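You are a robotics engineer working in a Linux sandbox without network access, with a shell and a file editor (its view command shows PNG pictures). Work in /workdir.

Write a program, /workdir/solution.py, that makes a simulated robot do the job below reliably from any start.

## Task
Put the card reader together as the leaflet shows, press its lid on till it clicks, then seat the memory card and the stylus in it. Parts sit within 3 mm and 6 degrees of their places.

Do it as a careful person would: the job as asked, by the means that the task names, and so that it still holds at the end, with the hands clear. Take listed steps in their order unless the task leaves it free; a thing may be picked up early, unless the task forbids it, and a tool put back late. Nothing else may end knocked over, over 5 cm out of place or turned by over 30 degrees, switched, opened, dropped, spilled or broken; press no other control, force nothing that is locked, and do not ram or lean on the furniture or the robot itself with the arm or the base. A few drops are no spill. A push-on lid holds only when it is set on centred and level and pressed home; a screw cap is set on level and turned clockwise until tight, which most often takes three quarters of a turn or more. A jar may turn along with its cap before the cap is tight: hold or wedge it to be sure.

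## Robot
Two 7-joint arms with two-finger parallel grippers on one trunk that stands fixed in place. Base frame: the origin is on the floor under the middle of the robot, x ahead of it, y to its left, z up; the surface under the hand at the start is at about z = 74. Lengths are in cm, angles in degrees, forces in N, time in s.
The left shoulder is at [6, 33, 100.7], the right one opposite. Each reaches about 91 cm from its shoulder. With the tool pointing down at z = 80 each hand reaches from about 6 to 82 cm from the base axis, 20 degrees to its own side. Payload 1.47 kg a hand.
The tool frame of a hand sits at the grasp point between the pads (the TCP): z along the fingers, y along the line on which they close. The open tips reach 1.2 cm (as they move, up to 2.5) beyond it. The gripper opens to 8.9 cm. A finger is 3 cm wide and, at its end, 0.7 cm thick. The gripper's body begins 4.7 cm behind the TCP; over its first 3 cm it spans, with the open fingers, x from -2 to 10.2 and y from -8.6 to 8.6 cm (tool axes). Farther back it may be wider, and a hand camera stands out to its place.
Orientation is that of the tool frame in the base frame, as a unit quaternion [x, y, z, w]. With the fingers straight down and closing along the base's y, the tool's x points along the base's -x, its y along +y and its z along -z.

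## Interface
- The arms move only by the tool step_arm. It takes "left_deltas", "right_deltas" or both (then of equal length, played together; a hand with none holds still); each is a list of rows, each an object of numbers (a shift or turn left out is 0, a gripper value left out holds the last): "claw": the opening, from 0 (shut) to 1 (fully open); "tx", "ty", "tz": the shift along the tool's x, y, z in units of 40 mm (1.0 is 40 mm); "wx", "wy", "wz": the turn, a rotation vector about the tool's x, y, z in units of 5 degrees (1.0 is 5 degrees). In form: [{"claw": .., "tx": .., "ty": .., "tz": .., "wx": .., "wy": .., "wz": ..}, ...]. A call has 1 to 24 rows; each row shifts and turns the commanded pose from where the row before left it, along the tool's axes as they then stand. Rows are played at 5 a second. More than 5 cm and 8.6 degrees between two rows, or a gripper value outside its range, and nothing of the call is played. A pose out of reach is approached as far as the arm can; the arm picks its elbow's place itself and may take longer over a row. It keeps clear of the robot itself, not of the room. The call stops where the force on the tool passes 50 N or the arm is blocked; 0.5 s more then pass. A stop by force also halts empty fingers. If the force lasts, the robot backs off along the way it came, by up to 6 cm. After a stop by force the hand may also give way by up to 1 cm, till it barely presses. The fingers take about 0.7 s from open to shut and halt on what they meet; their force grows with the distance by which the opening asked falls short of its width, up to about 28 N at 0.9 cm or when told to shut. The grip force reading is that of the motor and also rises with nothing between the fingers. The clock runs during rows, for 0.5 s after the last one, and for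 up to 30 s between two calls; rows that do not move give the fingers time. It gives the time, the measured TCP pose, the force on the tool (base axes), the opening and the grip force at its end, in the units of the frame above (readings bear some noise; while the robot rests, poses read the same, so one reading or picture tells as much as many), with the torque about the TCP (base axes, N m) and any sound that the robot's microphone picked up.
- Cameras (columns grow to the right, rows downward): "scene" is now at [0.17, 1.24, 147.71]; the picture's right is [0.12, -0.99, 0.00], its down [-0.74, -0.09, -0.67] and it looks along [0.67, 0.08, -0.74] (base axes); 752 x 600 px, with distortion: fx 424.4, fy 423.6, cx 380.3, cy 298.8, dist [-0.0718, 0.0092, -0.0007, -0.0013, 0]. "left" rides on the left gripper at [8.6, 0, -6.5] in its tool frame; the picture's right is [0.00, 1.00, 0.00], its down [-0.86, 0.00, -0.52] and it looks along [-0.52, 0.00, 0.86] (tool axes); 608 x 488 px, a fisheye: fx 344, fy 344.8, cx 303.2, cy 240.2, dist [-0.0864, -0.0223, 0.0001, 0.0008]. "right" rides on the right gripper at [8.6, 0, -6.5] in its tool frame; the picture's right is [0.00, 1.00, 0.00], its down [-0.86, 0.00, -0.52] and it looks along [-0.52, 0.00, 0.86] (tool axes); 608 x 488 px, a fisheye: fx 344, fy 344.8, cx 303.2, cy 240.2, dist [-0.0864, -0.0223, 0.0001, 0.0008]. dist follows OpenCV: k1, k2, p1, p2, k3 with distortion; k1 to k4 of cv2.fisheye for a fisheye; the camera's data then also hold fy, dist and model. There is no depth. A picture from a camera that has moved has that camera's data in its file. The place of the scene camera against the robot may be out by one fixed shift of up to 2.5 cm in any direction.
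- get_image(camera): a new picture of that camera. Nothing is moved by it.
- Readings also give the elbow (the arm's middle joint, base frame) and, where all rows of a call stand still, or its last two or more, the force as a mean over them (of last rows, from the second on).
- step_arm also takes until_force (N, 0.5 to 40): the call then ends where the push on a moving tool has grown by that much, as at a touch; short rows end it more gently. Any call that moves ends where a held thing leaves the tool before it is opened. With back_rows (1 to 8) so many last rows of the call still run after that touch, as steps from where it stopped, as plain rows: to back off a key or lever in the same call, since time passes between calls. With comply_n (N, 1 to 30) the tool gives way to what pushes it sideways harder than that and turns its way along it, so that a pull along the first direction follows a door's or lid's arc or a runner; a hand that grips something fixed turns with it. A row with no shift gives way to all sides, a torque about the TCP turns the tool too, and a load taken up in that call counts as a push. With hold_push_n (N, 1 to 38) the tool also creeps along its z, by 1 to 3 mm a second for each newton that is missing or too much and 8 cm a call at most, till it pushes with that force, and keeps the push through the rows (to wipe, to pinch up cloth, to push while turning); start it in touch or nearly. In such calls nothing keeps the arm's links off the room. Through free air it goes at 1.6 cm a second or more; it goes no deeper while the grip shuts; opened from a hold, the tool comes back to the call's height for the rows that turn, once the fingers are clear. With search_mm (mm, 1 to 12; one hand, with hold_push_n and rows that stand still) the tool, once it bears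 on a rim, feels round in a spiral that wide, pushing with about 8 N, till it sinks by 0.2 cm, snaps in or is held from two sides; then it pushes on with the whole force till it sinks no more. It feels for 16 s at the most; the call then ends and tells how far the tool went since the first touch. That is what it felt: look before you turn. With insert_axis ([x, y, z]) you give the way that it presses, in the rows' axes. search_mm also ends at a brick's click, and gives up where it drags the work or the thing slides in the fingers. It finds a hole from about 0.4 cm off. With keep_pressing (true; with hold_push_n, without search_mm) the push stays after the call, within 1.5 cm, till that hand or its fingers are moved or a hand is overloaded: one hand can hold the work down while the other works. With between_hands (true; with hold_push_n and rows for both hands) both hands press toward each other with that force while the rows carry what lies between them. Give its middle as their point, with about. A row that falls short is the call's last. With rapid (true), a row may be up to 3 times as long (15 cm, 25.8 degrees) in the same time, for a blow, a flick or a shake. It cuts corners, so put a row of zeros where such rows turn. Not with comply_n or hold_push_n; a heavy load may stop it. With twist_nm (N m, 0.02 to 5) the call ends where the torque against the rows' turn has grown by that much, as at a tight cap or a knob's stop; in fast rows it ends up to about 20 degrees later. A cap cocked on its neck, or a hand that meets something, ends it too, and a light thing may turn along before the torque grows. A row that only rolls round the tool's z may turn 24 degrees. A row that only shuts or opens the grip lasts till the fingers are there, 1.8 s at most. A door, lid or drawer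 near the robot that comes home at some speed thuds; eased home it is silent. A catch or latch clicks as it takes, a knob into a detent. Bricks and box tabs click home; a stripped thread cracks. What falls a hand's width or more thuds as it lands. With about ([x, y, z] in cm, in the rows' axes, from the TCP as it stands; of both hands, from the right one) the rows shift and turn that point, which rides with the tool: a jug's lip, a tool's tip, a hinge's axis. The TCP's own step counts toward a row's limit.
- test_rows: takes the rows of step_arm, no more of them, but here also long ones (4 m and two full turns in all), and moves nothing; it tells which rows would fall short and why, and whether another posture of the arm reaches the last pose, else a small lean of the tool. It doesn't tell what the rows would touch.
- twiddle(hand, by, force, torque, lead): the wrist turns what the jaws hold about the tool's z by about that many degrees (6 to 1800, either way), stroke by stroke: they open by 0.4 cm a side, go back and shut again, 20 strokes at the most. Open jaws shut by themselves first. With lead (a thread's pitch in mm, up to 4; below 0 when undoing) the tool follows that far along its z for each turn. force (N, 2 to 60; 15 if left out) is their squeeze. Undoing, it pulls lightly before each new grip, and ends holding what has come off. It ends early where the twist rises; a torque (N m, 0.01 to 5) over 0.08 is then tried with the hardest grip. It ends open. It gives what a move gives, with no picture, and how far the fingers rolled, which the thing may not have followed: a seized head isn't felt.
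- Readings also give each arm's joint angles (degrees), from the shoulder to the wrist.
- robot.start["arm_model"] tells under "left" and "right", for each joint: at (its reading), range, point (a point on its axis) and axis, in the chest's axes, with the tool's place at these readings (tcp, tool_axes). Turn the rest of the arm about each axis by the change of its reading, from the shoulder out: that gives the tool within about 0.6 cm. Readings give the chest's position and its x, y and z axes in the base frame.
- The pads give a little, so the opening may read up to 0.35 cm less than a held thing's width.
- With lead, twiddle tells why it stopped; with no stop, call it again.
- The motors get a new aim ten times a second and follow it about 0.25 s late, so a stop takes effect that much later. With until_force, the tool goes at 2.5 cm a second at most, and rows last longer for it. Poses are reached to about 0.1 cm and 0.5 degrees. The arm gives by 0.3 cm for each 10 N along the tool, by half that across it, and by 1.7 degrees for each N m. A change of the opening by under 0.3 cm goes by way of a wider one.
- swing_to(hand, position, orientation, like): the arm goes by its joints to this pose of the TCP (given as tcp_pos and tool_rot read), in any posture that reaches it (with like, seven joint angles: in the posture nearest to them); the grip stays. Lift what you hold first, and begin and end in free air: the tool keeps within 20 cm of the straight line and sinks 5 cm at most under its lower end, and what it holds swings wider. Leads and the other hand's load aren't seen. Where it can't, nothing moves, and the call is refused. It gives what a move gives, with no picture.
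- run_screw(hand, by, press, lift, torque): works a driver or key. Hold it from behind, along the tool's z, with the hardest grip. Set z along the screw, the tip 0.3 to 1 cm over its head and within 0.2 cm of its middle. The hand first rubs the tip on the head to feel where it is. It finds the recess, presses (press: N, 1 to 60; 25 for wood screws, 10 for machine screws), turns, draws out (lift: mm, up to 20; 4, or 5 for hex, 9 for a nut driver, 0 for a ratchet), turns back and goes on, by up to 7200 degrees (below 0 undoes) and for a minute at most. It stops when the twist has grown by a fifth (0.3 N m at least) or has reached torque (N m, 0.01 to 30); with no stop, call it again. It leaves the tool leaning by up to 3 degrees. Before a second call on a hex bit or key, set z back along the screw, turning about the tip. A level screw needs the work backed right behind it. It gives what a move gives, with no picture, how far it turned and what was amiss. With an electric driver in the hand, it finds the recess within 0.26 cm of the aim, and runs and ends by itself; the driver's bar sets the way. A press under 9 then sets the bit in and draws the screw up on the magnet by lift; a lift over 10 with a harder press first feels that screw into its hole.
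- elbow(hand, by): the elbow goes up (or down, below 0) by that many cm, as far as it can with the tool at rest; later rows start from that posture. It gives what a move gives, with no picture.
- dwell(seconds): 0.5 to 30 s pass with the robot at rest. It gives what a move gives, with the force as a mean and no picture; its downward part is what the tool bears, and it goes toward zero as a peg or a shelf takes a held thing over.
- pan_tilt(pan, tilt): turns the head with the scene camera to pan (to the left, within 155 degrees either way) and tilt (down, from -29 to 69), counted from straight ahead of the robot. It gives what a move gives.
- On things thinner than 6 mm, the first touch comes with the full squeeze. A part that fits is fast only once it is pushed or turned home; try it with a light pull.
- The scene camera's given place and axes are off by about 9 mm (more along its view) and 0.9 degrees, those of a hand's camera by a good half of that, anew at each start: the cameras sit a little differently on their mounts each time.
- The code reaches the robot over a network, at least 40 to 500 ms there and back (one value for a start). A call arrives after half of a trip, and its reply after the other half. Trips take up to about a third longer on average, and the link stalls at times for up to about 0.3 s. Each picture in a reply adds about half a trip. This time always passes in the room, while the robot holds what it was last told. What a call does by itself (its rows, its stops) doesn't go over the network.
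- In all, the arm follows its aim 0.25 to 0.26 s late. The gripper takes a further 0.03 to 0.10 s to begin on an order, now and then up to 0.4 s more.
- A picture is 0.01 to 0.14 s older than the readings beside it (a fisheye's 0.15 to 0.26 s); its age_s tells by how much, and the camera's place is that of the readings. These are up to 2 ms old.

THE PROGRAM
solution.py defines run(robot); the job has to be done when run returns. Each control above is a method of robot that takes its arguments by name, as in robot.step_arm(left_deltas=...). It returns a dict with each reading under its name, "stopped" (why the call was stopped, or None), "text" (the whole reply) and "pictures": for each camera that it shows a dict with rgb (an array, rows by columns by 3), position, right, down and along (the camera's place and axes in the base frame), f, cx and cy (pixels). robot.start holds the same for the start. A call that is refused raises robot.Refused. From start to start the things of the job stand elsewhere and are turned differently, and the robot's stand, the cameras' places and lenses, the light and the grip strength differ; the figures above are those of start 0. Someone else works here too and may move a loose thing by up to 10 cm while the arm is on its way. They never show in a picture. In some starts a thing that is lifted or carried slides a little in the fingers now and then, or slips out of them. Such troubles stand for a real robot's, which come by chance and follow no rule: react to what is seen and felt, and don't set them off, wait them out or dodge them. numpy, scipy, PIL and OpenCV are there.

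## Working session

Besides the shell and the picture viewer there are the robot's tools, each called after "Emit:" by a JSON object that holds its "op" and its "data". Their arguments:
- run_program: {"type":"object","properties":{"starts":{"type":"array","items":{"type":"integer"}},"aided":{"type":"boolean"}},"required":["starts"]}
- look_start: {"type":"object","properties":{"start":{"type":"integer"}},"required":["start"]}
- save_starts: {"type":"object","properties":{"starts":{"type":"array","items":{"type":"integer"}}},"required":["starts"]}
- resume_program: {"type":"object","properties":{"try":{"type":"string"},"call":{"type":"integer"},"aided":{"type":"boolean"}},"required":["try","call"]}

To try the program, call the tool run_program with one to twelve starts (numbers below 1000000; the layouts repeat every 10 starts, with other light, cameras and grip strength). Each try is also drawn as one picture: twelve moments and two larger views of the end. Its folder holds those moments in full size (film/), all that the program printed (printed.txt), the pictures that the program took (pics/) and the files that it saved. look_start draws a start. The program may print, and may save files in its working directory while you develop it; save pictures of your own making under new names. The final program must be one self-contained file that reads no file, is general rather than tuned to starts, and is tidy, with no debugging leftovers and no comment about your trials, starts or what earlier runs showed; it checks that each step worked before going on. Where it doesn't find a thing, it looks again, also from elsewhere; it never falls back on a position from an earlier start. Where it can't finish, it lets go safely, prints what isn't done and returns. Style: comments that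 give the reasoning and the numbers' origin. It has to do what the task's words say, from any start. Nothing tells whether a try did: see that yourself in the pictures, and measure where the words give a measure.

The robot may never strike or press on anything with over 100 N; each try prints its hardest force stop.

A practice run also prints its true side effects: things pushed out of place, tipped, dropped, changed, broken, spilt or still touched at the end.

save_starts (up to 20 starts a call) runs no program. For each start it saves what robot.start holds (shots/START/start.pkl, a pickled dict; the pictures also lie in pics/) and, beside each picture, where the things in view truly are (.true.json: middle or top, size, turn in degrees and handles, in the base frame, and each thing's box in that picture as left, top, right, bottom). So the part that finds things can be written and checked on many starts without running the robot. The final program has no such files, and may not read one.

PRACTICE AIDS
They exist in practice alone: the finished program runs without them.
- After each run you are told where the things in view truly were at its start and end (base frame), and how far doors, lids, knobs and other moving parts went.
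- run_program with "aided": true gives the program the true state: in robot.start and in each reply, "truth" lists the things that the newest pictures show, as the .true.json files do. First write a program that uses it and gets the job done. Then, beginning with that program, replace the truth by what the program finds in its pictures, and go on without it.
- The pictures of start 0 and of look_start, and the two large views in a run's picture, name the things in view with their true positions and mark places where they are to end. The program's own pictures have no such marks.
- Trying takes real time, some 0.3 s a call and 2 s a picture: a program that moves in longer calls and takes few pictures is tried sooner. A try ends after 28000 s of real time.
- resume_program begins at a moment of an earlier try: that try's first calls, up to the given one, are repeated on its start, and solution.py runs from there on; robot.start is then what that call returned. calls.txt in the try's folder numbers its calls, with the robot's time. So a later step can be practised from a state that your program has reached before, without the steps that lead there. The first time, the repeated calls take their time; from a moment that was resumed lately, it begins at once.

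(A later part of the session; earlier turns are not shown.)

```bash
cd /workdir; cat src/40_arm.py src/50_grasps.py
```

```text
# ---------------------------------------------------------------------------
# Room for the hand, and the reach of the arm
# ---------------------------------------------------------------------------
class Relief:
    """The height of all that stands on the table, on a grid of 1 mm.

    It is also kept widened by 1.5, 4.5 and 10 mm: for the least room that a
    finger needs, for ample room, and for the coarser points on the hand's body.
    """
    CORNER, CELL, SIZE = np.array([10.0, -75.0]), 0.1, (1500, 1150)

    def __init__(self, things, without=()):
        layers = []
        for shape, p in scene_of(things, without):
            for solid in shape.solids:
                a, b = apply(p, solid.edges[:, 0]), apply(p, solid.edges[:, 1])
                points = np.vstack([a + share * (b - a) for share in np.linspace(0, 1, 25)])
                z = points[:, 2]
                levels = np.linspace(z.min(), z.max(), min(25, int(np.ptp(z) / 0.2) + 2))
                layers += [(top, cv2.convexHull(self.cells(points[z >= low])))
                           for low, top in zip(levels, levels[1:])]
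        self.bare = np.full(self.SIZE, TABLE, np.float32)
        for top, outline in sorted(layers, key=lambda layer: layer[0]):
            cv2.fillConvexPoly(self.bare, outline, top)
        self.tight, self.ample, self.wide = (
            cv2.dilate(self.bare, cv2.getStructuringElement(cv2.MORPH_ELLIPSE, (n, n)))
            for n in (3, 9, 21))

    def cells(self, points):
        cells = np.round((points[..., :2] - self.CORNER) / self.CELL).astype(np.int32)
        return np.clip(cells, 0, np.array(self.SIZE[::-1], np.int32) - 1)

    def room(self, heights, poses, points):
        """For each pose, how far the lowest of the points stays above what is under it."""
        least = np.zeros(len(poses))
        for i in range(0, len(poses), 500):
            some = poses[i:i + 500].astype(np.float32)
            world = points.astype(np.float32) @ some[:, :3, :3].transpose(0, 2, 1)
            world += some[:, None, :3, 3]
            cells = self.cells(world)
            least[i:i + 500] = (world[..., 2] - heights[cells[..., 1], cells[..., 0]]).min(1)
        return least


def posture(shoulder, poses):
    """Stretch (cm), wrist bend and wrist twist (degrees) and wrist height for tool poses.

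    From the arm's model: upper arm 29.8 cm, forearm 35.1 cm with its axis 12.7 degrees
    under it, and a wrist 24.7 cm behind the TCP and 7.6 cm beside the tool's axis. The
    elbow is taken to be straight above the line from shoulder to wrist.
    """
    x, z = poses[..., :3, 0], poses[..., :3, 2]
    behind = poses[..., :3, 3] - 24.7 * z - shoulder
    wrist = behind
    for _ in range(4):
        stretch = norm(wrist, -1)
        along = unit(wrist)
        under = unit(along * along[..., 2:] - UP)
        cosine = (stretch ** 2 + 35.1 ** 2 - 29.8 ** 2) / (2 * 35.1 * stretch)
        droop = (np.arccos(np.clip(cosine, -1, 1)) + np.radians(12.7))[..., None]
        forearm = along * np.cos(droop) + under * np.sin(droop)
        beside = unit(forearm - z * (forearm * z).sum(-1, keepdims=True))
        wrist = behind - 7.6 * beside
    bend = np.degrees(np.arccos(np.clip((forearm * z).sum(-1), -1, 1)))
    # A wrist above the tool's axis that has flipped over counts as bent the other way.
    bend *= np.where((np.cross(forearm, z) * np.cross(along, -UP)).sum(-1) < -0.1, -1, 1)
    twist = np.degrees(np.arctan2(-(np.cross(beside, x) * z).sum(-1), (beside * x).sum(-1)))
    return norm(wrist, -1), bend, twist, wrist[..., 2] + shoulder[2]


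def strain(shoulder, poses):
    """A cost for how near the arm is to its limits in these poses; beyond them it is infinite."""
    stretch, bend, twist, height = posture(shoulder, poses)
    # Straight, the arm spans 64.9 cm; the last joint stops at 175 degrees, and the arm's
    # own choice of elbow moves that by up to 20; at no bend the wrist locks.
    fine = (stretch < 64.0) & (np.abs(twist) < 158) & (bend > 20) & (bend < 150)
    fine &= (height > TABLE + 12) & (stretch > 25)
    cost = (np.maximum(stretch - 59, 0) / 5) ** 2 + (np.maximum(np.abs(twist) - 140, 0) / 25) ** 2
    return np.where(fine, cost + (np.maximum(45 - bend, 0) / 25) ** 2, np.inf)


def attitude(yaw, lean=(0, 0, 0)):
    """The tool turned by yaw about the vertical, then leant by a rotation vector."""
    return spin(lean) @ rz(yaw) @ DOWN


def yaw_and_lean(p):
    lean = least_turn(-UP, p[:3, 2])
    return heading(-lean.T @ p[:3, 0]), turn_vector(lean)


def between(a, b, share):
    turn = turn_vector(b[:3, :3] @ a[:3, :3].T)
    return pose(a[:3, 3] + share * (b[:3, 3] - a[:3, 3]), spin(share * turn) @ a[:3, :3])


def line(a, b, step, turn_step=7.0):
    """Poses from a to b, evenly spaced."""
    shift, turn = norm(b[:3, 3] - a[:3, 3]), norm(turn_vector(b[:3, :3] @ a[:3, :3].T))
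    count = max(1, int(np.ceil(max(shift / step, turn / turn_step))))
    return [between(a, b, share) for share in np.arange(1, count + 1) / count]


def leg(a, b, turn, pace, relief, points, upright=False):
    """Poses from a to b: up, across and down, just high enough for the points to clear all by 1.5 cm.

    upright: halfway, the tool points straight down.
    """
    (yaw0, lean0), (_, lean1) = yaw_and_lean(a), yaw_and_lean(b)
    start, shift, halfway = a[:3, 3], (b - a)[:3, 3], (lean0 + lean1) / 2 * (not upright)
    leaning = 2 * max(norm(lean0 - halfway), norm(lean1 - halfway))
    count = int(max(norm(shift) / pace, (abs(turn) + leaning) / 7.5)) + 1
    leans = np.vstack([np.linspace(lean0, halfway, 3 * count, False), np.linspace(halfway, lean1, 3 * count + 1)])
    fine = np.array([pose(start + s * shift, attitude(yaw0 + s * turn, lean))
                     for s, lean in zip(np.linspace(0, 1, len(leans)), leans)])
    needed = fine[:, 2, 3] + 1.5 - relief.room(relief.wide, fine, points)
    path = fine[::6].copy()
    # A straight slope will do where it is clear all along; else the way is level.
    if (needed > fine[:, 2, 3]).any():
        path[:, 2, 3] = np.maximum(path[:, 2, 3], needed.max())
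    return line(a, path[0], 2.5) + list(path[1:]) + line(path[-1], b, 1.5)


class Trouble(Exception):
    """A step went wrong in a way that calls for a new look and a new plan."""


class Arm:
    """One arm with its gripper and camera."""
    # With the second joint at 0, the first and third lie on one axis. There the arm can trade
    # turns between them almost without moving, so that is where it waits.
    HOME_JOINTS = [-32, 0, 0, 116, 0, 64, -90]

    def __init__(self, robot, side):
        self.robot, self.side = robot, side
        self.sign = 1 if side == 'left' else -1
        self.home = pose([45.9, 57.9 * self.sign, 97.3], attitude(122 * self.sign))
        self.clicks = 0  # how many the microphone has picked up
        self.read(robot.start)
        self.aim = self.tcp.copy()  # rows add up on the commanded pose, which no reading gives
        axes = np.array(robot.start['chest axes'])
        self.shoulder = robot.start['chest position'] + robot.start['arm_model'][side]['point'][0] @ axes
        self.mount = Mount()
        given = View(robot.start['pictures'][side], self.mount).given
        self.camera_on_tool = pose((inverse(self.tcp) @ given)[:3, 3], ry(-31.05) @ rz(90))
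        self.load = None  # the name of what it holds, and its pose in the tool's frame
        self.width = 0.0  # of what it holds, between the pads

    def read(self, reply):
        self.reply = reply
        self.tcp = pose(reply[f'{self.side}_tcp_pos'],
                        Rotation.from_quat(reply[f'{self.side}_tool_rot']).as_matrix())
        self.opening = float(np.clip(reply[f'{self.side}_grip_width'], 0, FULL_OPENING))
        self.joints = reply[f'{self.side}_joint angles']
        self.twist = self.sign * self.joints[6]
        self.clicks += any(sound in reply.get('text', '') for sound in ('snap', 'click'))

    def play(self, poses, opening=None, **options):
        """Goes through the poses, one a row. Returns why it ended early or short, if it did."""
        length = norm(np.diff([p[:3] for p in [self.aim] + poses], axis=0) * [20, 20, 20, 1], (1, 2)).sum()
        for first in range(0, len(poses), 24):
            rows = []
            for p in poses[first:first + 24]:
                step = inverse(self.aim) @ p
                values = np.r_[step[:3, 3] / 4, turn_vector(step[:3, :3]) / 5]
                rows.append(dict(zip(('tx', 'ty', 'tz', 'wx', 'wy', 'wz'), values.tolist())))
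                if opening is not None:
                    rows[-1]['claw'] = float(np.clip(opening / FULL_OPENING, 0, 1))
                self.aim = p
            self.read(self.robot.step_arm(**{f'{self.side}_deltas': rows}, **options))
            astray = (norm(self.tcp[:3, 3] - self.aim[:3, 3]) > 1.0
                      or norm(turn_vector(self.tcp[:3, :3].T @ self.aim[:3, :3])) > 4
                      or 'out of reach' in self.reply['text'])
            if self.reply['stopped'] or astray or 'hold_push_n' in options:
                self.aim = self.tcp.copy()
                return self.reply['stopped'] or ('fell short' if astray else None)
        # By chance, long moves land up to 3 mm off and short ones about 0.6 mm. So it is
        # the short ones that tell a lasting gap between the commanded and the true pose.
        if 0.05 < length < 4.5:
            self.aim = between(self.aim, self.tcp, 0.6)
        return None

    def move(self, target, step=1.0, **options):
        return self.play(line(self.aim, target, step), **options)

    def grip(self, opening):
        self.play([self.aim] * 3, opening)

    def holds(self):
        """The pads give, so that a held thing's width may read up to 0.35 cm short."""
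        return self.opening > max(self.width - 0.45, 0.05)

    def points(self, opening=None):
        """Points on the hand and on its load, while the fingers go to another opening."""
        widths = sorted([self.opening, self.opening if opening is None else opening])
        points = list(hand_points(*np.round(widths, 1)))
        if self.load:
            points.append(apply(self.load[1], SHAPES[self.load[0]].points[::3]))
        return np.vstack(points)

    def raise_elbow(self):
        with contextlib.suppress(self.robot.Refused):  # it is on top already
            self.read(self.robot.elbow(hand=self.side, by=30))

    def swing_home(self):
        """Goes home by the joints, which takes back the turns that they gather on their ways."""
        near = shifted(self.home, [0, -3 * self.sign, 0])  # a swing needs somewhere to go
        with contextlib.suppress(self.robot.Refused):  # then the old posture has to do
            self.read(self.robot.swing_to(
                hand=self.side, position=near[:3, 3].tolist(), like=self.HOME_JOINTS,
                orientation=Rotation.from_matrix(near[:3, :3]).as_quat().tolist()))
            self.aim = self.tcp.copy()

    def untangle(self):
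        """With a joint at its stop: up and back into free air, easing the last joint, then home."""
        for _ in range(10):
            x, _, z = self.aim[:3, 3]
            # A swing strays by up to 20 cm and sinks by up to 5 cm.
            if x < 55 and z > TABLE + 20:
                return self.swing_home()
            by = [-5 * (x > 54 and z > TABLE + 12), 0, 4 * (z < TABLE + 21)]
            self.move(shifted(self.aim, by) @ pose(rot=rz(8 * np.sign(self.twist))), 2)
        return None

    def travel(self, target, relief, opening=None):
        """Goes to a pose. An elbow that has swung aside brings the shoulder to its stops."""
        for remedy in (self.raise_elbow, self.untangle, self.raise_elbow, None):
            stopped = self.play(self.way_to(target, relief, opening), opening)
            if not stopped:
                if abs(self.joints[2]) > 60 and target is not self.home:
                    self.raise_elbow()
                return
            if stopped != 'fell short' or not remedy:
                break
            remedy()
        raise Trouble(f'the {self.side} arm did not arrive: {stopped}')

    def way_to(self, target, relief, opening):
        """Poses that lead to a target over all that stands in the way."""
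        def swing(a, b):
            return heading(b - self.shoulder) - heading(a - self.shoulder)

        def toll(way):
            stretch, bend = posture(self.shoulder, np.array(way))[:2]
            # Where the wrist passes through straight it may flip, and the last joint with it.
            return max(p[2, 3] for p in way) + 100 * ((stretch > 64.4) | (bend < 20)).mean()

        start, end, points = self.aim[:3, 3], target[:3, 3], self.points(opening)
        (yaw0, lean0), (yaw1, lean1) = yaw_and_lean(self.aim), yaw_and_lean(target)
        pace = 3.0 if self.load else 4.2
        # Turn the way round that keeps the last joint off its stop.
        turn = posture(self.shoulder, target)[2] - self.twist + swing(start, end)
        turn += wrap(yaw1 - yaw0 - turn)
        way = leg(self.aim, target, turn, pace, relief, points)
        way = min(way, leg(self.aim, target, turn, pace, relief, points, True),
                  key=lambda option: toll(option) + 3 * (option is not way))
        if toll(way) > max(start[2], end[2]) + 8:
            # The camera would swing over something tall: draw back, and turn where there is room.
            near = np.array([46, (start[1] + end[1]) / 2, TABLE + 12])
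            first, last = swing(start, near), swing(near, end)
            stops = [self.aim, pose(near, attitude(yaw0 + first, lean0)),
                     pose(near, attitude(yaw1 - last, lean1)), target]
            detour = [p for a, b, by in zip(stops, stops[1:], (first, turn - first - last, last))
                      for p in leg(a, b, by, pace, relief, points)]
            way = min(way, detour, key=toll)
        return way + [target] * 2  # two rows more, to come to rest

    def look(self):
        """A picture from the hand's camera, with the fingers marked as hiding part of it."""
        view = View(self.robot.get_image(camera=self.side)['pictures'][self.side], self.mount)
        view.tool = view.given @ inverse(self.camera_on_tool)
        opening = round(self.opening, 2)
        view.hand = [(finger_shape(opening), view.tool), (knuckle_shape(opening), view.tool)]
        return view


def calibrate(views):
    """Finds how a hand's camera really sits, from its open fingers in these views."""
    # In the lightest pixels of all the pictures, only the fingers stay dark.
    view, mount = copy.copy(views[0]), views[0].mount
    view.show(np.max([v.image for v in views], 0))
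    fingers, view.hand = Guess(*view.hand[0], [0.001] * 6), view.hand[1:]
    axes = view.camera[:3, :3]
    shifts = np.vstack([grid(1.6, 1.6, 0.16) + z * UP for z in np.arange(-2.8, 2.9, 0.2)])
    found = best_pose([view], fingers.shape, [fingers.pose], shifts @ axes.T, gap=4)[1]
    mount.error = mount.error @ pose((fingers.pose - found)[:3, 3] @ axes)
    # The fingers' model is rougher than the fit takes it to be, by about a factor of three.
    mount.certainty = fit([fingers], [view], (8, 4, 2, 2), mounts=[mount])[6:, 6:] / 9


def recalibrate(views, things):
    """Refines the cameras' seats and the things together: all pictures must agree on them."""
    guesses = {}
    for name in things.keys() - {'leaflet'}:
        flat = laid_flat(name, things[name])
        guesses[name] = (Guess(SHAPES[name], things[name], [1, 1, 1, 5, 5, 5]) if flat is None
                         else Guess(SHAPES[name], flat, FLAT))
    fit(list(guesses.values()), views, (4, 2, 1.5), scene_of(things, guesses),
        {view.mount: None for view in views}, 200)
    things.update({name: guess.pose for name, guess in guesses.items()})


# ---------------------------------------------------------------------------
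# Grasps, and plans that lead from where a part lies to where it belongs
# ---------------------------------------------------------------------------
# Pairs of faces to hold a part by: their middle, the axis across them, the width between
# them, their half sizes, and by how many degrees the fingers may come off the part's top.
ACROSS = {'x': rz(90), 'y': np.eye(3), 'z': rx(90)}
FACES = {
    'shell': [((0, 0, 0.8), 'y', 5.0, (2.0, 0.4), 45)],
    'board': [((-0.2, 1.2, 0.95), 'y', 0.78, (1.5, 0.63), 45),
              ((-0.2, 1.2, 0.95), 'x', 3.0, (0.39, 0.63), 45)],
    'battery': [((0, 0, 0.9), 'y', 2.8, (1.2, 0.9), 180), ((0, 0, 0.9), 'x', 2.4, (1.4, 0.9), 180),
                ((0, 0, 0.9), 'z', 1.8, (1.2, 1.4), 180)],
    'sleeve': [((0, 0, 1.4), 'y', 1.1, (0, 1.4), 180), ((0, 0, 1.4), 'z', 2.8, (0.35, 0.5), 0)],
    'button': [((0, 0, 1.05), 'y', 1.28, (0, 1.05), 180), ((0, 0, 1.1), 'z', 2.2, (0.35, 0.45), 0)],
    'pipe': [((0, 0, 1.2), 'y', 0.98, (0, 1.1), 180), ((0, 0, 1.2), 'z', 2.4, (0.3, 0.35), 0)],
    'lid': [((0, 0, 1.6), 'y', 5.6, (2.0, 0.8), 45)],
    'card': [((0, 0, 1.6), 'y', 0.21, (1.2, 1.6), 180), ((0, 0, 1.6), 'x', 2.4, (0.1, 1.6), 105)],
    'stylus': [((0, 0, 6.18), 'y', 2.05, (1.12, 0.72), 120), ((0, 0, 6.18), 'x', 2.75, (0.75, 0.72), 120),
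               ((0, 0, 4.42), 'y', 1.37, (0.6, 0.6), 105), ((0, 0, 4.42), 'x', 1.37, (0.6, 0.6), 105),
               ((0, 0, 3.45), 'z', 6.9, (0.2, 0.2), 180)],
}
DEPTHS = np.r_[0.28, 0.36, np.arange(0.5, 2.4, 0.18)]  # of the finger tips past a face's near edge
GAP = 0.35  # between each pad and the part before the fingers close
PINCH = 6.0  # the cost of a pinch, which is for when no other grasp will do


class Grasps:
    """The ways to hold a part: the tool's pose in the part's frame, the width and a cost."""

    def __init__(self, name):
        shape = SHAPES[name]
        found = []
        for middle, axis, width, (a, b), slant in FACES[name]:
            frame = pose(middle, ACROSS[axis])
            face = np.unique(np.stack(np.meshgrid(np.linspace(-a, a, 21), [0.0], np.linspace(-b, b, 21)),
                                      -1).reshape(-1, 3), axis=0)
            beside = apply(inverse(frame), np.vstack([shape.points, shape.corners]))
            beside = beside[np.abs(beside[:, 1]) > width / 2 + 0.04]
            tip = tip_depth(width)
            for angle in range(-slant, min(slant + 1, 180), 15):
                rot = ry(angle) @ DOWN
                flat, rest = face @ rot, beside @ rot
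                for aside, depth in itertools.product(np.arange(-5, 6) * 0.4, DEPTHS):
                    at = np.array([aside, 0, flat[:, 2].min() + depth - tip])
                    cost = self.cost(flat - at, rest - at, width)
                    if name in ROUND:  # the other hand's camera must see some of it under the fingers
                        cost += 1.2 * max(1.3 - (flat[:, 2].max() - at[2] - tip), 0) * (axis == 'y')
                    if np.isfinite(cost):
                        found += [(frame @ pose(rot @ at, rot @ rz(flip)), width, cost + 0.1 * abs(aside))
                                  for flip in ((0,) if name in ROUND and axis == 'y' else (0, 180))]
        if name == 'card':
            found += [(tool, 2.4, PINCH) for tool in self.pinches()]
        self.poses, self.widths, self.costs = (np.array(column) for column in zip(*found))

    @staticmethod
    def pinches():
        """Ways to take a card that lies flat: by its edges, with a corner of each finger tip."""
        for side, flip, (angle, at) in itertools.product(
                (1, -1), (0, 180), ((70, 1.6), (110, 1.6), (45, 2.8), (35, 2.8), (25, 2.8))):
            rot = ACROSS['x'] @ ry(side * angle) @ DOWN @ rz(flip)
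            corner = [-1.52 * np.sign(np.round(side * rot[1, 0], 3)), 0, tip_depth(2.4)]
            # Planned 1.3 mm over what the card lies on; the rest of the way is felt.
            yield pose([0, 0.025 * side, at] - rot @ corner, rot)

    @staticmethod
    def cost(face, rest, width):
        """A grasp is the better, the deeper and longer the face lies between the pads."""
        tip, h = tip_depth(width), width / 2 + GAP
        x, y, z = np.abs(rest[:, 0]), np.abs(rest[:, 1]), rest[:, 2]
        if ((x < 1.62) & (y < h + 0.84) & (z < tip + 0.2)
                | (x < 0.85) & (y < h + 1.52) & (z < tip - 0.86) | (x < 2) & (z < tip - 3.6)).any():
            return np.inf
        inside = np.minimum(PAD - np.abs(face[:, 0]), tip - face[:, 2])
        if inside.max() < 0.2:
            return np.inf
        span = norm(np.ptp(face[inside > 0.05], axis=0))
        return 0.8 / min(inside.max(), 1.2) + 1.0 / np.clip(span, 0.1, 2.0)


grasps_of = functools.lru_cache(None)(Grasps)


def hand_costs(arms, tools, width, relief, watched):
    """For each arm and tool pose, a cost of holding something this wide there.

    watched: the other hand is to look on from its own side.
    """
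    tilt = np.degrees(np.arccos(np.clip(-tools[:, 2, 2], -1, 1)))
    roll = np.degrees(np.arcsin(np.clip(np.abs(tools[:, 2, 1]), 0, 1)))
    # The finger tips' lowest corner is a quick first test against the table.
    lowest = tools[:, 2, 3] + tip_depth(width) * tools[:, 2, 2] - 1.52 * np.abs(tools[:, 2, 0])
    costs = np.full((len(arms), len(tools)), np.inf)
    some = np.flatnonzero((tilt < 68) & (roll < 30) & (lowest > TABLE + 0.08))
    tools = tools[some]
    cost = np.array([strain(arm.shoulder, tools) for arm in arms])
    cost += (tilt[some] / 40) ** 2 + (roll[some] / 20) ** 2
    tips, links, body = hand_points(width, width + 2 * GAP)
    if watched:
        # It looks best along the line on which these fingers close.
        cost += 0.7 * tools[:, 0, 1] ** 2
        sideways = body[::3] @ tools[:, 1, :3].T
        for row, arm in zip(cost, arms):
            row[(arm.sign * sideways).min(0, initial=0) < -8] = np.inf
    for heights, points, need, price in ((relief.ample, body, 0.8, np.inf),
                                         (relief.tight, tips, 0.08, np.inf),
                                         (relief.ample, links, 0.3, np.inf),
                                         (relief.wide, body, 0.8, 4.0),
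                                         (relief.ample, tips, 0.25, 0.6)):
        left = np.flatnonzero(np.isfinite(cost).any(0))
        cost[:, left[relief.room(heights, tools[left], points) < need]] += price
    costs[:, some] = cost
    return costs


def grasp_costs(name, p, arms, relief, watched=False, failed=()):
    """For each arm and grasp: the least cost of holding a part that lies at p, and the tool's pose.

    failed: tool poses in which a grasp has gone wrong; those like them cost more.
    """
    grasps, turns = grasps_of(name), p @ np.array(SYMMETRIES[name])
    if name in REVERSIBLE and abs(p[2, 2]) < 0.7:
        turns = np.vstack([turns, end_over_end(name, turns)])
    tools = (turns[:, None] @ grasps.poses).reshape(-1, 4, 4)
    widths = np.tile(grasps.widths, len(turns))
    costs = np.zeros((len(arms), len(tools)))
    for width in np.unique(widths):
        costs[:, widths == width] = hand_costs(arms, tools[widths == width], width, relief, watched)
    for tool in failed:
        costs += 3 * np.exp(-norm((tools - tool)[:, :3] * [1, 1, 1, 0.5], (1, 2)) ** 2)
    costs = costs.reshape(len(arms), len(turns), -1)
    tools = tools.reshape(len(turns), -1, 4, 4)
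    return costs.min(1), tools[costs.argmin(1), np.arange(tools.shape[1])]


class Move:
    """One pick and set-down: the arm, the grasp and its width, the part's first and last pose."""

    def __init__(self, name, arms, here, there, more=0.0, final=False):
        grasps = grasps_of(name)
        total = here[0] + there[0] + grasps.costs
        k, g = np.unravel_index(total.argmin(), total.shape)
        self.cost = total[k, g] + 2.0 + more  # each move is one more chance to drop the part
        self.arm, self.width, self.final = arms[k], grasps.widths[g], final
        self.grasp, self.pinch = grasps.poses[g], grasps.costs[g] == PINCH
        self.start, self.goal = (end[1][k, g] @ inverse(self.grasp) for end in (here, there))


def rests_at(name, spot):
    """The ways in which a part can be put down at a spot on the table."""
    return [resting(name, rz(yaw) @ rest, spot) for rest in RESTS[name] for yaw in range(0, 360, 30)
            if yaw == 0 or name not in ROUND or abs(rest[2, 2]) < 0.5]


def plan(name, p, goals, spot, arms, relief, failed, direct=True):
    """The first move of the cheapest way from p to one of the (pose, added cost) goals, or None.

    Where no one grasp serves at both ends, or no direct way is wanted, the way leads
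    through one or two rests on the table at the free spot.
    """
    here = grasp_costs(name, p, arms, relief, failed=failed)
    if not np.isfinite(here[0]).any():
        return None
    ends = [(grasp_costs(name, goal, arms, relief, name != 'shell'), more) for goal, more in goals]

    def cheapest(moves):
        return min(moves, key=lambda move: move.cost)

    def finish(start):
        return cheapest(Move(name, arms, start, end, more, True) for end, more in ends)

    moves = [finish(here)] if direct else []
    if not moves or moves[0].cost > 8:
        rests = [grasp_costs(name, rest, arms, relief) for rest in rests_at(name, spot)]
        to_go = [finish(rest).cost for rest in rests]
        to_go = [min([cost] + [Move(name, arms, rest, other, more).cost
                               for other, more in zip(rests, to_go) if more < cost - 2])
                 for rest, cost in zip(rests, to_go)]
        # A part that is only in the way may go to a rest with no known way on.
        moves += [Move(name, arms, here, rest, more if direct else min(more, 30))
                  for rest, more in zip(rests, to_go)]
    return cheapest(moves) if np.isfinite(cheapest(moves).cost) else None
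```

```bash
cd /workdir; cat src/60_cell.py; sed -n 1,200p src/70_job.py
```

```text
# ---------------------------------------------------------------------------
# Keeping track of the things on the table
# ---------------------------------------------------------------------------
# Things that are easy to tell come first; what they cover is not searched for the rest.
SEARCH_ORDER = HOLDERS + ('lid', 'battery', 'board', 'button', 'pipe', 'card', 'sleeve', 'stylus',
                          'shell')
# Table points for the two hands to look at; a picture from 24 cm covers about 40 by 30 cm.
SURVEY = [(48, 32), (48, 8), (72, 10), (72, 34), (48, -28), (50, -6), (74, -6), (74, -28)]
CLOSER_SURVEY = [(36, 20), (60, 22), (60, 46), (82, 22), (84, 4), (36, -16), (62, -16), (60, -42),
                 (84, -18)]
AROUND = [(3, 6), (-7, 0), (3, -6)]  # seen from three sides, a thing seldom glares in more than one


def nearest_alike(name, p, like):
    """Of the poses that look the same as p, the one that is turned least against another."""
    if name in REVERSIBLE and p[:3, 2] @ like[:3, 2] < 0:
        p = end_over_end(name, p)
    if name in ROUND:
        return pose(p[:3, 3], least_turn(like[:3, 2], p[:3, 2]) @ like[:3, :3])
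    return max((p @ turn for turn in SYMMETRIES[name]),
               key=lambda q: np.trace(q[:3, :3].T @ like[:3, :3]))


class Cell:
    """The two arms and what is known of the table."""

    def __init__(self, robot):
        self.robot = robot
        self.arms = [Arm(robot, 'left'), Arm(robot, 'right')]
        self.things = {}  # the pose of each thing, as last seen
        self.lost = set(SEARCH_ORDER)  # things whose pose is unknown or no longer to be trusted
        self.seated = []  # the parts of the reader so far
        self.vain_searches = collections.Counter()

    def other(self, arm):
        return self.arms[1 - self.arms.index(arm)]

    def standing(self, *without):
        """The things that are not in a hand."""
        held = tuple(arm.load[0] for arm in self.arms if arm.load)
        return {name: p for name, p in self.things.items() if name not in without + held}

    def relief(self, *without):
        return Relief(self.standing(*without))

    def park(self, arm):
        """Out to the side and up, clear of the other arm and of the scene camera's view."""
        if norm(arm.aim[:3, 3] - arm.home[:3, 3]) > 4:
            arm.travel(arm.home, self.relief())
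            if abs(arm.joints[2]) > 20 and not arm.load:
                arm.swing_home()

    def look_at(self, point, distance=24):
        """A picture of a table point, by the nearer empty hand and as much from above as may be."""
        point = np.array([point[0], point[1], TABLE])
        arm = min((arm for arm in self.arms if not arm.load), key=lambda a: -a.sign * point[1])
        self.park(self.other(arm))
        outward = unit(np.cross(point - arm.shoulder, UP))
        tools, costs = [], []
        for yaw, slope in itertools.product(range(0, 360, 30), range(0, 61, 10)):
            ray = spin(slope * outward) @ -UP
            rot = least_turn(attitude(yaw) @ FREE_SIGHT, ray) @ attitude(yaw)
            tools.append(pose(point - distance * ray - rot @ arm.camera_on_tool[:3, 3], rot))
            costs.append((slope / 20) ** 2 + abs(wrap(yaw - yaw_and_lean(arm.aim)[0])) / 200)
        tools, relief = np.array(tools), self.relief()
        costs += strain(arm.shoulder, tools)
        costs[relief.room(relief.wide, tools, arm.points(FULL_OPENING) * 1.1) < 3] = np.inf
        if not np.isfinite(costs.min()):
            return []
        arm.travel(tools[costs.argmin()], relief, FULL_OPENING)
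        return [arm.look()]

    def survey(self):
        """The first look round: the leaflet to keep clear of, the cameras' seats, then all parts."""
        for arm in self.arms:
            self.park(arm)
        leaflet = find_leaflet(View(self.robot.get_image(camera='scene')['pictures']['scene'], Mount()))
        if leaflet is not None:  # this camera sets it up to 4.5 cm too far back
            self.things['leaflet'] = leaflet @ pose([0, -3.5, 0])
        views = [view for point in SURVEY for view in self.look_at(point)]
        for arm in self.arms:
            calibrate([view for view in views if view.mount is arm.mount])
        if leaflet is not None:
            self.things['leaflet'] = refine_leaflet(leaflet, views)
        self.review(views)
        recalibrate(views, self.things)
        self.review(views)

    def search(self, name):
        """Looks for a thing where it was last seen or glimpsed, then all over the table."""
        views = []
        for points, distance in (([], 0), (SURVEY, 24), (CLOSER_SURVEY, 20)):
            if points:
                views += [view for point in points for view in self.look_at(point, distance)]
                self.review(views)
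            if name in self.lost and name in self.things:
                middle = centre_of(name, self.things[name])[:2]
                close = [view for aside in AROUND for view in self.look_at(middle + aside, 20)]
                self.review(close)
                views += close
            if name not in self.lost:
                return
        self.vain_searches[name] += 1
        if name not in self.seated:
            self.things.pop(name, None)
        raise Trouble(f'the {name} is nowhere to be seen')

    def review(self, views):
        """Looks in new pictures for the lost things, and checks the known parts against them."""
        lost = set(self.lost)
        self.find_again(lost, views)  # first, since one of them may now hide a known part
        if self.seated:
            self.follow_reader(views)
        for name in STEPS:
            if name in self.standing(*lost):
                self.check(name, views)
        self.find_again(self.lost - lost, views)

    def find_again(self, names, views):
        for name in SEARCH_ORDER:
            if name in names and name not in self.seated:
                guess = find(name, views, self.standing(*self.lost))
                if guess and guess.agreement > SEEN:
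                    self.lost.discard(name)
                if guess and (name in STEPS or name not in self.lost):
                    self.things[name] = guess.pose  # of a part, even a glimpse tells where to look

    def check(self, name, views):
        """Measures a part again, if it is in sight, and notes whether it has left its place."""
        near = sharpest(views, centre_of(name, self.things[name]), self.things, name, 2)
        if not near or self.covered(name) or name in self.seated and name in ('shell', self.landmark()):
            return
        guess = measure(name, self.things[name], near, self.standing())
        if name in self.seated:  # so little of it shows that a free fit may wander
            seat = nearest_alike(name, self.seat(name), self.things[name])
            in_seat = Guess(SHAPES[name], seat, [0.15, 0.15, 0.15, 1.5, 1.5, 1.5])
            fit([in_seat], near, (4, 2, 1.5), scene_of(self.standing(name)))
            guess = in_seat if in_seat.agreement > min(SURE, guess.agreement - 0.12) else guess
        if guess.in_sight < 30:
            return
        if guess.agreement > SEEN:
            self.things[name] = guess.pose
        elif guess.agreement < GLIMPSED:
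            self.lost.add(name)
        if name in self.seated and (name in self.lost or not self.in_seat(name, slack=2)):
            self.seated.remove(name)

    def covered(self, name):
        """Whether this is a part of the reader with the lid over it, even if askew."""
        return (name in self.seated and STEPS.index(name) < STEPS.index('lid')
                and 'lid' in self.standing(*self.lost - {*self.seated}) and self.misfit('lid')[0] < 6.5)

    def landmark(self):
        """The part by which the reader is best told."""
        return next((name for name in ('lid', 'board', 'shell') if name in self.seated), None)

    def move_reader(self, name, p):
        """Takes all of the reader along to a new pose of one of its parts, flat on the table."""
        was = self.things[name]
        turn = rz(heading(p[:3, 0]) - heading(was[:3, 0]))
        change = pose([*p[:2, 3], was[2, 3]], turn) @ pose(-was[:3, 3])
        for part in self.seated:
            self.things[part] = change @ self.things[part]

    def follow_reader(self, views):
        """Finds the reader again, should it have been pushed."""
        name = self.landmark()
        if self.covered(name):
            return self.lost.discard(name)
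        near = sharpest(views, centre_of(name, self.things[name]), self.things, name, 2)
        guess = measure(name, self.things[name], near, self.standing()) if near else None
        if guess and guess.agreement < SEEN + 0.1 or name in self.lost:
            self.lost.add(name)
            guess = find(name, views, self.standing(*self.seated, *self.lost))
        if guess and guess.agreement > SEEN:
            self.move_reader(name, guess.pose)
            self.lost.discard(name)
        return None

    def seat(self, name):
        host, at, _ = SEATS[name]
        return pose(apply(self.things[host], at), rz(heading(self.things[host][:3, 0])))

    def misfit(self, name):
        """How far a part is from its seat: sideways and upward (cm), tilted and turned (degrees)."""
        p = self.things[name]
        off = inverse(nearest_alike(name, self.seat(name), p)) @ p
        shift = centre_of(name, off) - SHAPES[name].centre
        return norm(shift[:2]), shift[2], angle_between(off[:3, 2], UP), abs(heading(off[:3, 0]))

    def in_seat(self, name, slack=1):
        """Within two thirds of the task's 3 mm; parts lean in their play by nearly its 6 degrees."""
        return (np.abs(self.misfit(name)) < slack * np.array([0.2, 0.2, 6, 4.5])).all()

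    def free_spot(self, wish, room, *without):
        """The spot nearest to a wish, in easy reach of both hands, with that much room round it."""
        spots = grid(9, 24, 1.0) + [49, 0, TABLE]
        lack = np.maximum(room - self.room_round(spots, *without), 0)
        return spots[np.argmin(norm(spots[:, :2] - wish[:2], 1) + 4 * lack)]

    def room_round(self, spots, *without):
        """How far it is from each spot to the nearest thing, seen from above."""
        points = np.vstack([apply(p, shape.points[::5]) for shape, p in scene_of(self.standing(*without))])
        return KDTree(points[:, :2]).query(spots[:, :2])[0]


# ---------------------------------------------------------------------------
# The job
# ---------------------------------------------------------------------------
WORK_SPOT = np.array([46.0, 0.0])  # here both hands reach the reader with any turn of the wrist
TOUCH = 3.0  # N; the force reading's noise stays under 2 N
SLIDES_HOME = {'card': 1.3}  # let go this far above its seat, it is guided the rest of the way
MOST_TRIES = 20  # moves and searches for one part; one to three do when nothing goes wrong


class Job(Cell):
    """Moves the parts, and checks each move."""

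    def __init__(self, robot):
        super().__init__(robot)
        self.failed = []  # poses of the tool in which a grasp has gone wrong
        self.pressed = False  # whether the lid has been pressed since it was last picked up
        self.clicks_before = 0  # how many had been heard by then

    def clicks(self):
        return sum(arm.clicks for arm in self.arms)

    def clicked(self):
        return self.clicks() > self.clicks_before

    def close_views(self, arm, tool, opening):
        """Pictures from over a grasp and from two sides of it, for a part's height and its marks."""
        above = raised(shifted(tool, -2 * tool[:3, 2]), 2.5)
        relief, views = self.relief(), []
        for sides in ([(6, 0, 0), (-6, 0, 0)], [(0, 6, 0), (0, -6, 0)], [(0, 0, 0)]):
            spots = np.array([raised(above @ pose(by), up) for up in (0, 2, 4, 7, 10) for by in sides])
            cost = strain(arm.shoulder, spots) + norm(spots[:, :3, 3] - above[:3, 3], 1)
            cost[relief.room(relief.wide, spots, arm.points(opening)) < 1] = np.inf
            if np.isfinite(cost.min()) or len(sides) == 1:
                arm.travel(spots[cost.argmin()], relief, opening)
                views.append(arm.look())
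        return views

    def pick(self, name, move):
        """Looks closely at a part, then grips it as planned."""
        arm, planned = move.arm, move.start
        self.park(self.other(arm))
        self.failed.append(planned @ move.grasp)  # until it has worked
        views = self.close_views(arm, planned @ move.grasp, min(move.width + 4, FULL_OPENING))
        others = scene_of(self.standing(name))
        start = best_pose(views, SHAPES[name], [planned], grid(1.2, 1.2, 0.08), others, toll=0.05)[1]
        guess = measure_with_marks(name, start, views, self.things, (8, 4, 2, 1.5))
        if guess.agreement < SURE:
            anew = find(name, views, self.standing(*self.lost))
            guess = anew if anew and anew.agreement > guess.agreement + 0.1 else guess
        if guess.agreement < SEEN:
            self.lost.add(name)
            raise Trouble(f'the {name} is not where it was')
        found = nearest_alike(name, guess.pose, planned)
        self.things[name] = found
        if norm(apply(found, SHAPES[name].corners) - apply(planned, SHAPES[name].corners), 1).max() > 0.7:
            self.failed.pop()
            raise Trouble(f'the {name} lies differently from what was thought')

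        grasp = found @ move.grasp
        target = grasp @ inverse(views[-1].tool) @ arm.tcp
        arm.travel(raised(target, 2.5), self.relief(), move.width + 2 * GAP)
        self.lost.add(name)  # from here on the fingers may have moved it
        self.seated = [part for part in self.seated if part != name]
        stopped = arm.move(target, 0.3, until_force=TOUCH + 1)
        for _ in range(2):
            if not stopped and norm(arm.tcp[:3, 3] - target[:3, 3]) > 0.1:
                stopped = arm.play([target] * 2, until_force=TOUCH + 1)
        if stopped and arm.tcp[2, 3] > target[2, 3] + 0.2:
            raise Trouble(f'the fingers met something on their way to the {name}')
        if move.pinch and not stopped:
            arm.move(raised(target, -0.4), 0.05, until_force=TOUCH)
        arm.width = move.width
        arm.grip(0)
        if not arm.holds() or arm.opening > move.width + 0.3:
            arm.grip(arm.opening + 2 * GAP + move.width * (not arm.holds()))
            raise Trouble(f'the fingers missed the {name}')
        arm.load = (name, inverse(grasp) @ raised(found, target[2, 3] - arm.tcp[2, 3]))
        self.lost.discard(name)
        self.failed.pop()
        if name == 'lid':
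            self.pressed, self.clicks_before = False, self.clicks()

    def lift(self, arm):
        """Slowly out of whatever the part stands in."""
        if arm.move(raised(arm.aim, 1.5), 0.4):
            raise Trouble(f'the {arm.load[0]} did not come up')

    def release(self, arm):
        name, in_hand = arm.load
        self.things[name] = arm.tcp @ in_hand
        arm.load = None
        arm.grip(arm.width + 2 * GAP)
        clear = raised(arm.aim, 2.4)  # the deepest grasp
        arm.play(line(arm.aim, clear, 0.4))
        arm.play([raised(clear, 1.5)] * 4, min(arm.width + 4, FULL_OPENING))

    def watch(self, holder, tool, *points):
        """Sets the idle hand's camera to look aslant at points, clear of the holder's way to a pose.

        The holder's own camera can't tell how a part slides or pivots between the pads;
        this one can, if it looks partly along the line on which they close.
        """
        arm, relief = self.other(holder), self.relief()
        own, middle = arm.points(FULL_OPENING), np.mean(points, 0)
        body = holder.points(min(holder.width + 4, FULL_OPENING))
        ends = (holder.aim, tool, raised(holder.aim, 3), raised(tool, 4))
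        busy = np.vstack([apply(p, body) for p in ends + (between(*ends[2:], 0.5),)])
        tree = KDTree(busy)
        screens = [KDTree(busy[norm(busy - point, 1) > 6]) for point in points]
        options = []
        for bearing, distance in itertools.product(range(30, 166, 15), (24, 28, 33)):
            rot = rz(bearing * arm.sign + 180) @ ry(-32) @ DOWN
            eye, _, along = (pose(rot=rot) @ arm.camera_on_tool)[:3, [3, 1, 2]].T
            place = pose(middle - distance * along - eye, rot)
            place = raised(place, max(1.5 - relief.room(relief.wide, place[None], own)[0], 0))
            hidden = [screen.query(np.linspace(point, place[:3, 3] + eye, 18)[3:])[0].min() < 2
                      for point, screen in zip(points, screens)]
            cost = (strain(arm.shoulder, place) + (distance - 24) / 5 + abs(bearing - 100) / 100
                    + 6 * max(0.65 - abs(along @ tool[:3, 1]), 0) + 3 * np.mean(hidden)
                    - (norm(place[:3, 3] - arm.aim[:3, 3]) < 1.5))
            # The points lie up to 3 cm apart, so 4 cm between them leave about 3 cm of air.
            if tree.query(apply(place, own))[0].min() > 4 and np.isfinite(cost):
                options.append((cost, place))
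        if not options:
            raise Trouble('the other hand has no place to look on from')
        place = min(options, key=lambda option: option[0])[1]
        if norm(place[:3, 3] - arm.aim[:3, 3]) > 1.5:
            if norm(arm.aim[:3, 3] - middle) < 28:  # not straight past the holder
                self.park(arm)
            arm.travel(place, relief, FULL_OPENING)

    def both_views(self, arm):
        own, side = arm.look(), self.other(arm).look()
        side.hand += own.hand
        # The two arms' ideas of the room differ by a few millimetres; a fit may take that out.
        side.mount = Mount(side.mount.error, 0.15, 0.2)
        return [own, side]

    def held_guess(self, arm, views, others, trust=1.0):
        """Where the held part is. Between flat pads it can slide, pivot about their axis, or sit askew.

        Mostly it does none of these, and little of it is in sight. So each of them in turn
        is believed only where it accounts for more edges: the more trust in the grip, the more.
        """
        name, in_hand = arm.load
        shape, tool = SHAPES[name], views[0].tool
        pivot = tool @ pose([0, 0, tip_depth(arm.width) - 0.6])
        pivoted = [ry(a) for a in (0, -5, 5, -10, 10, -17, 17, -25, 25)]
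        askew = [rx(a) @ ry(b) for a in (0, -3, 3, -6, 6, -9, 9) for b in (0, -4, 4)]
        best, merit = None, -np.inf
        for turns, reach, slack, handicap in ((pivoted[:1], 0.16, [0.7, 0.7, 1], 1.0),
                                              (pivoted[:1], 0.96, [0.7, 0.7, 1], 1.1),
                                              (pivoted, 0.96, [0.7, 4, 1], 1.2),
                                              (askew, 0.4, [4, 4, 4], 1.3)):
            start = best.pose if turns is askew else tool @ in_hand
            poses = [pivot @ pose(rot=turn) @ inverse(pivot) @ start for turn in turns]
            slides = grid(reach, reach, 0.08) @ (tool[:3, :3] @ rx(90)).T
            p = best_pose(views, shape, poses, slides, others, 1.5, toll=0.06)[1]
            guess = Guess(shape, p, [0.2, 0.1, 0.2] + slack, tool[:3, :3])
            fit([guess], views, (3, 1.5), others)
            # A point that is missed counts against a pose half as much as a found one for it.
            score = guess.in_sight * (1.5 * guess.agreement / handicap ** trust - 0.5)
            if score > merit:
                best, merit = guess, score
        return best

    def reader_guesses(self, name, views, others):
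        """Guesses for the parts of the reader by which a part's seat is found, the surest first."""
        names = [self.landmark()] + [SEATS[name][0]] * (SEATS[name][0] != self.landmark())
        was = self.things[names[0]]
        others = others + scene_of(self.standing(names[0], name))
        turns = [was @ pose(rot=rz(a)) for a in (0, -3, 3)]
        self.move_reader(names[0], best_pose(views, SHAPES[names[0]], turns, grid(0.7, 0.7, 0.07),
                                             others, 1.5, toll=0.1)[1])
        return {n: Guess(SHAPES[n], self.things[n], [0.2, 0.2, 0.1, 0.3, 0.3, 3]) for n in names}

    def adopt_reader(self, guesses):
        first = next(iter(guesses))
        if guesses[first].agreement < 0.3:
            self.lost.add(self.landmark())
            raise Trouble('the reader is not where it was')
        self.move_reader(first, guesses[first].pose)
        for name, guess in guesses.items():
            if guess.agreement > 0.3:
                self.things[name] = guess.pose

    def sight(self, arm, trust):
        """Measures the held part and the reader, with both hands' cameras at once."""
        name = arm.load[0]
        views = self.both_views(arm)
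        held = self.held_guess(arm, views, scene_of(self.standing()), trust)
        hosts = self.reader_guesses(name, views, [(held.shape, held.pose)])
        fit([held, *hosts.values()], views, (4, 2, 1.5), scene_of(self.standing(*hosts)),
            [views[1].mount])
        self.adopt_reader(hosts)
        if held.agreement < 0.25:
            raise Trouble(f'the {name} is not to be made out in the hand')
        arm.load = (name, inverse(views[0].tool) @ held.pose)
```

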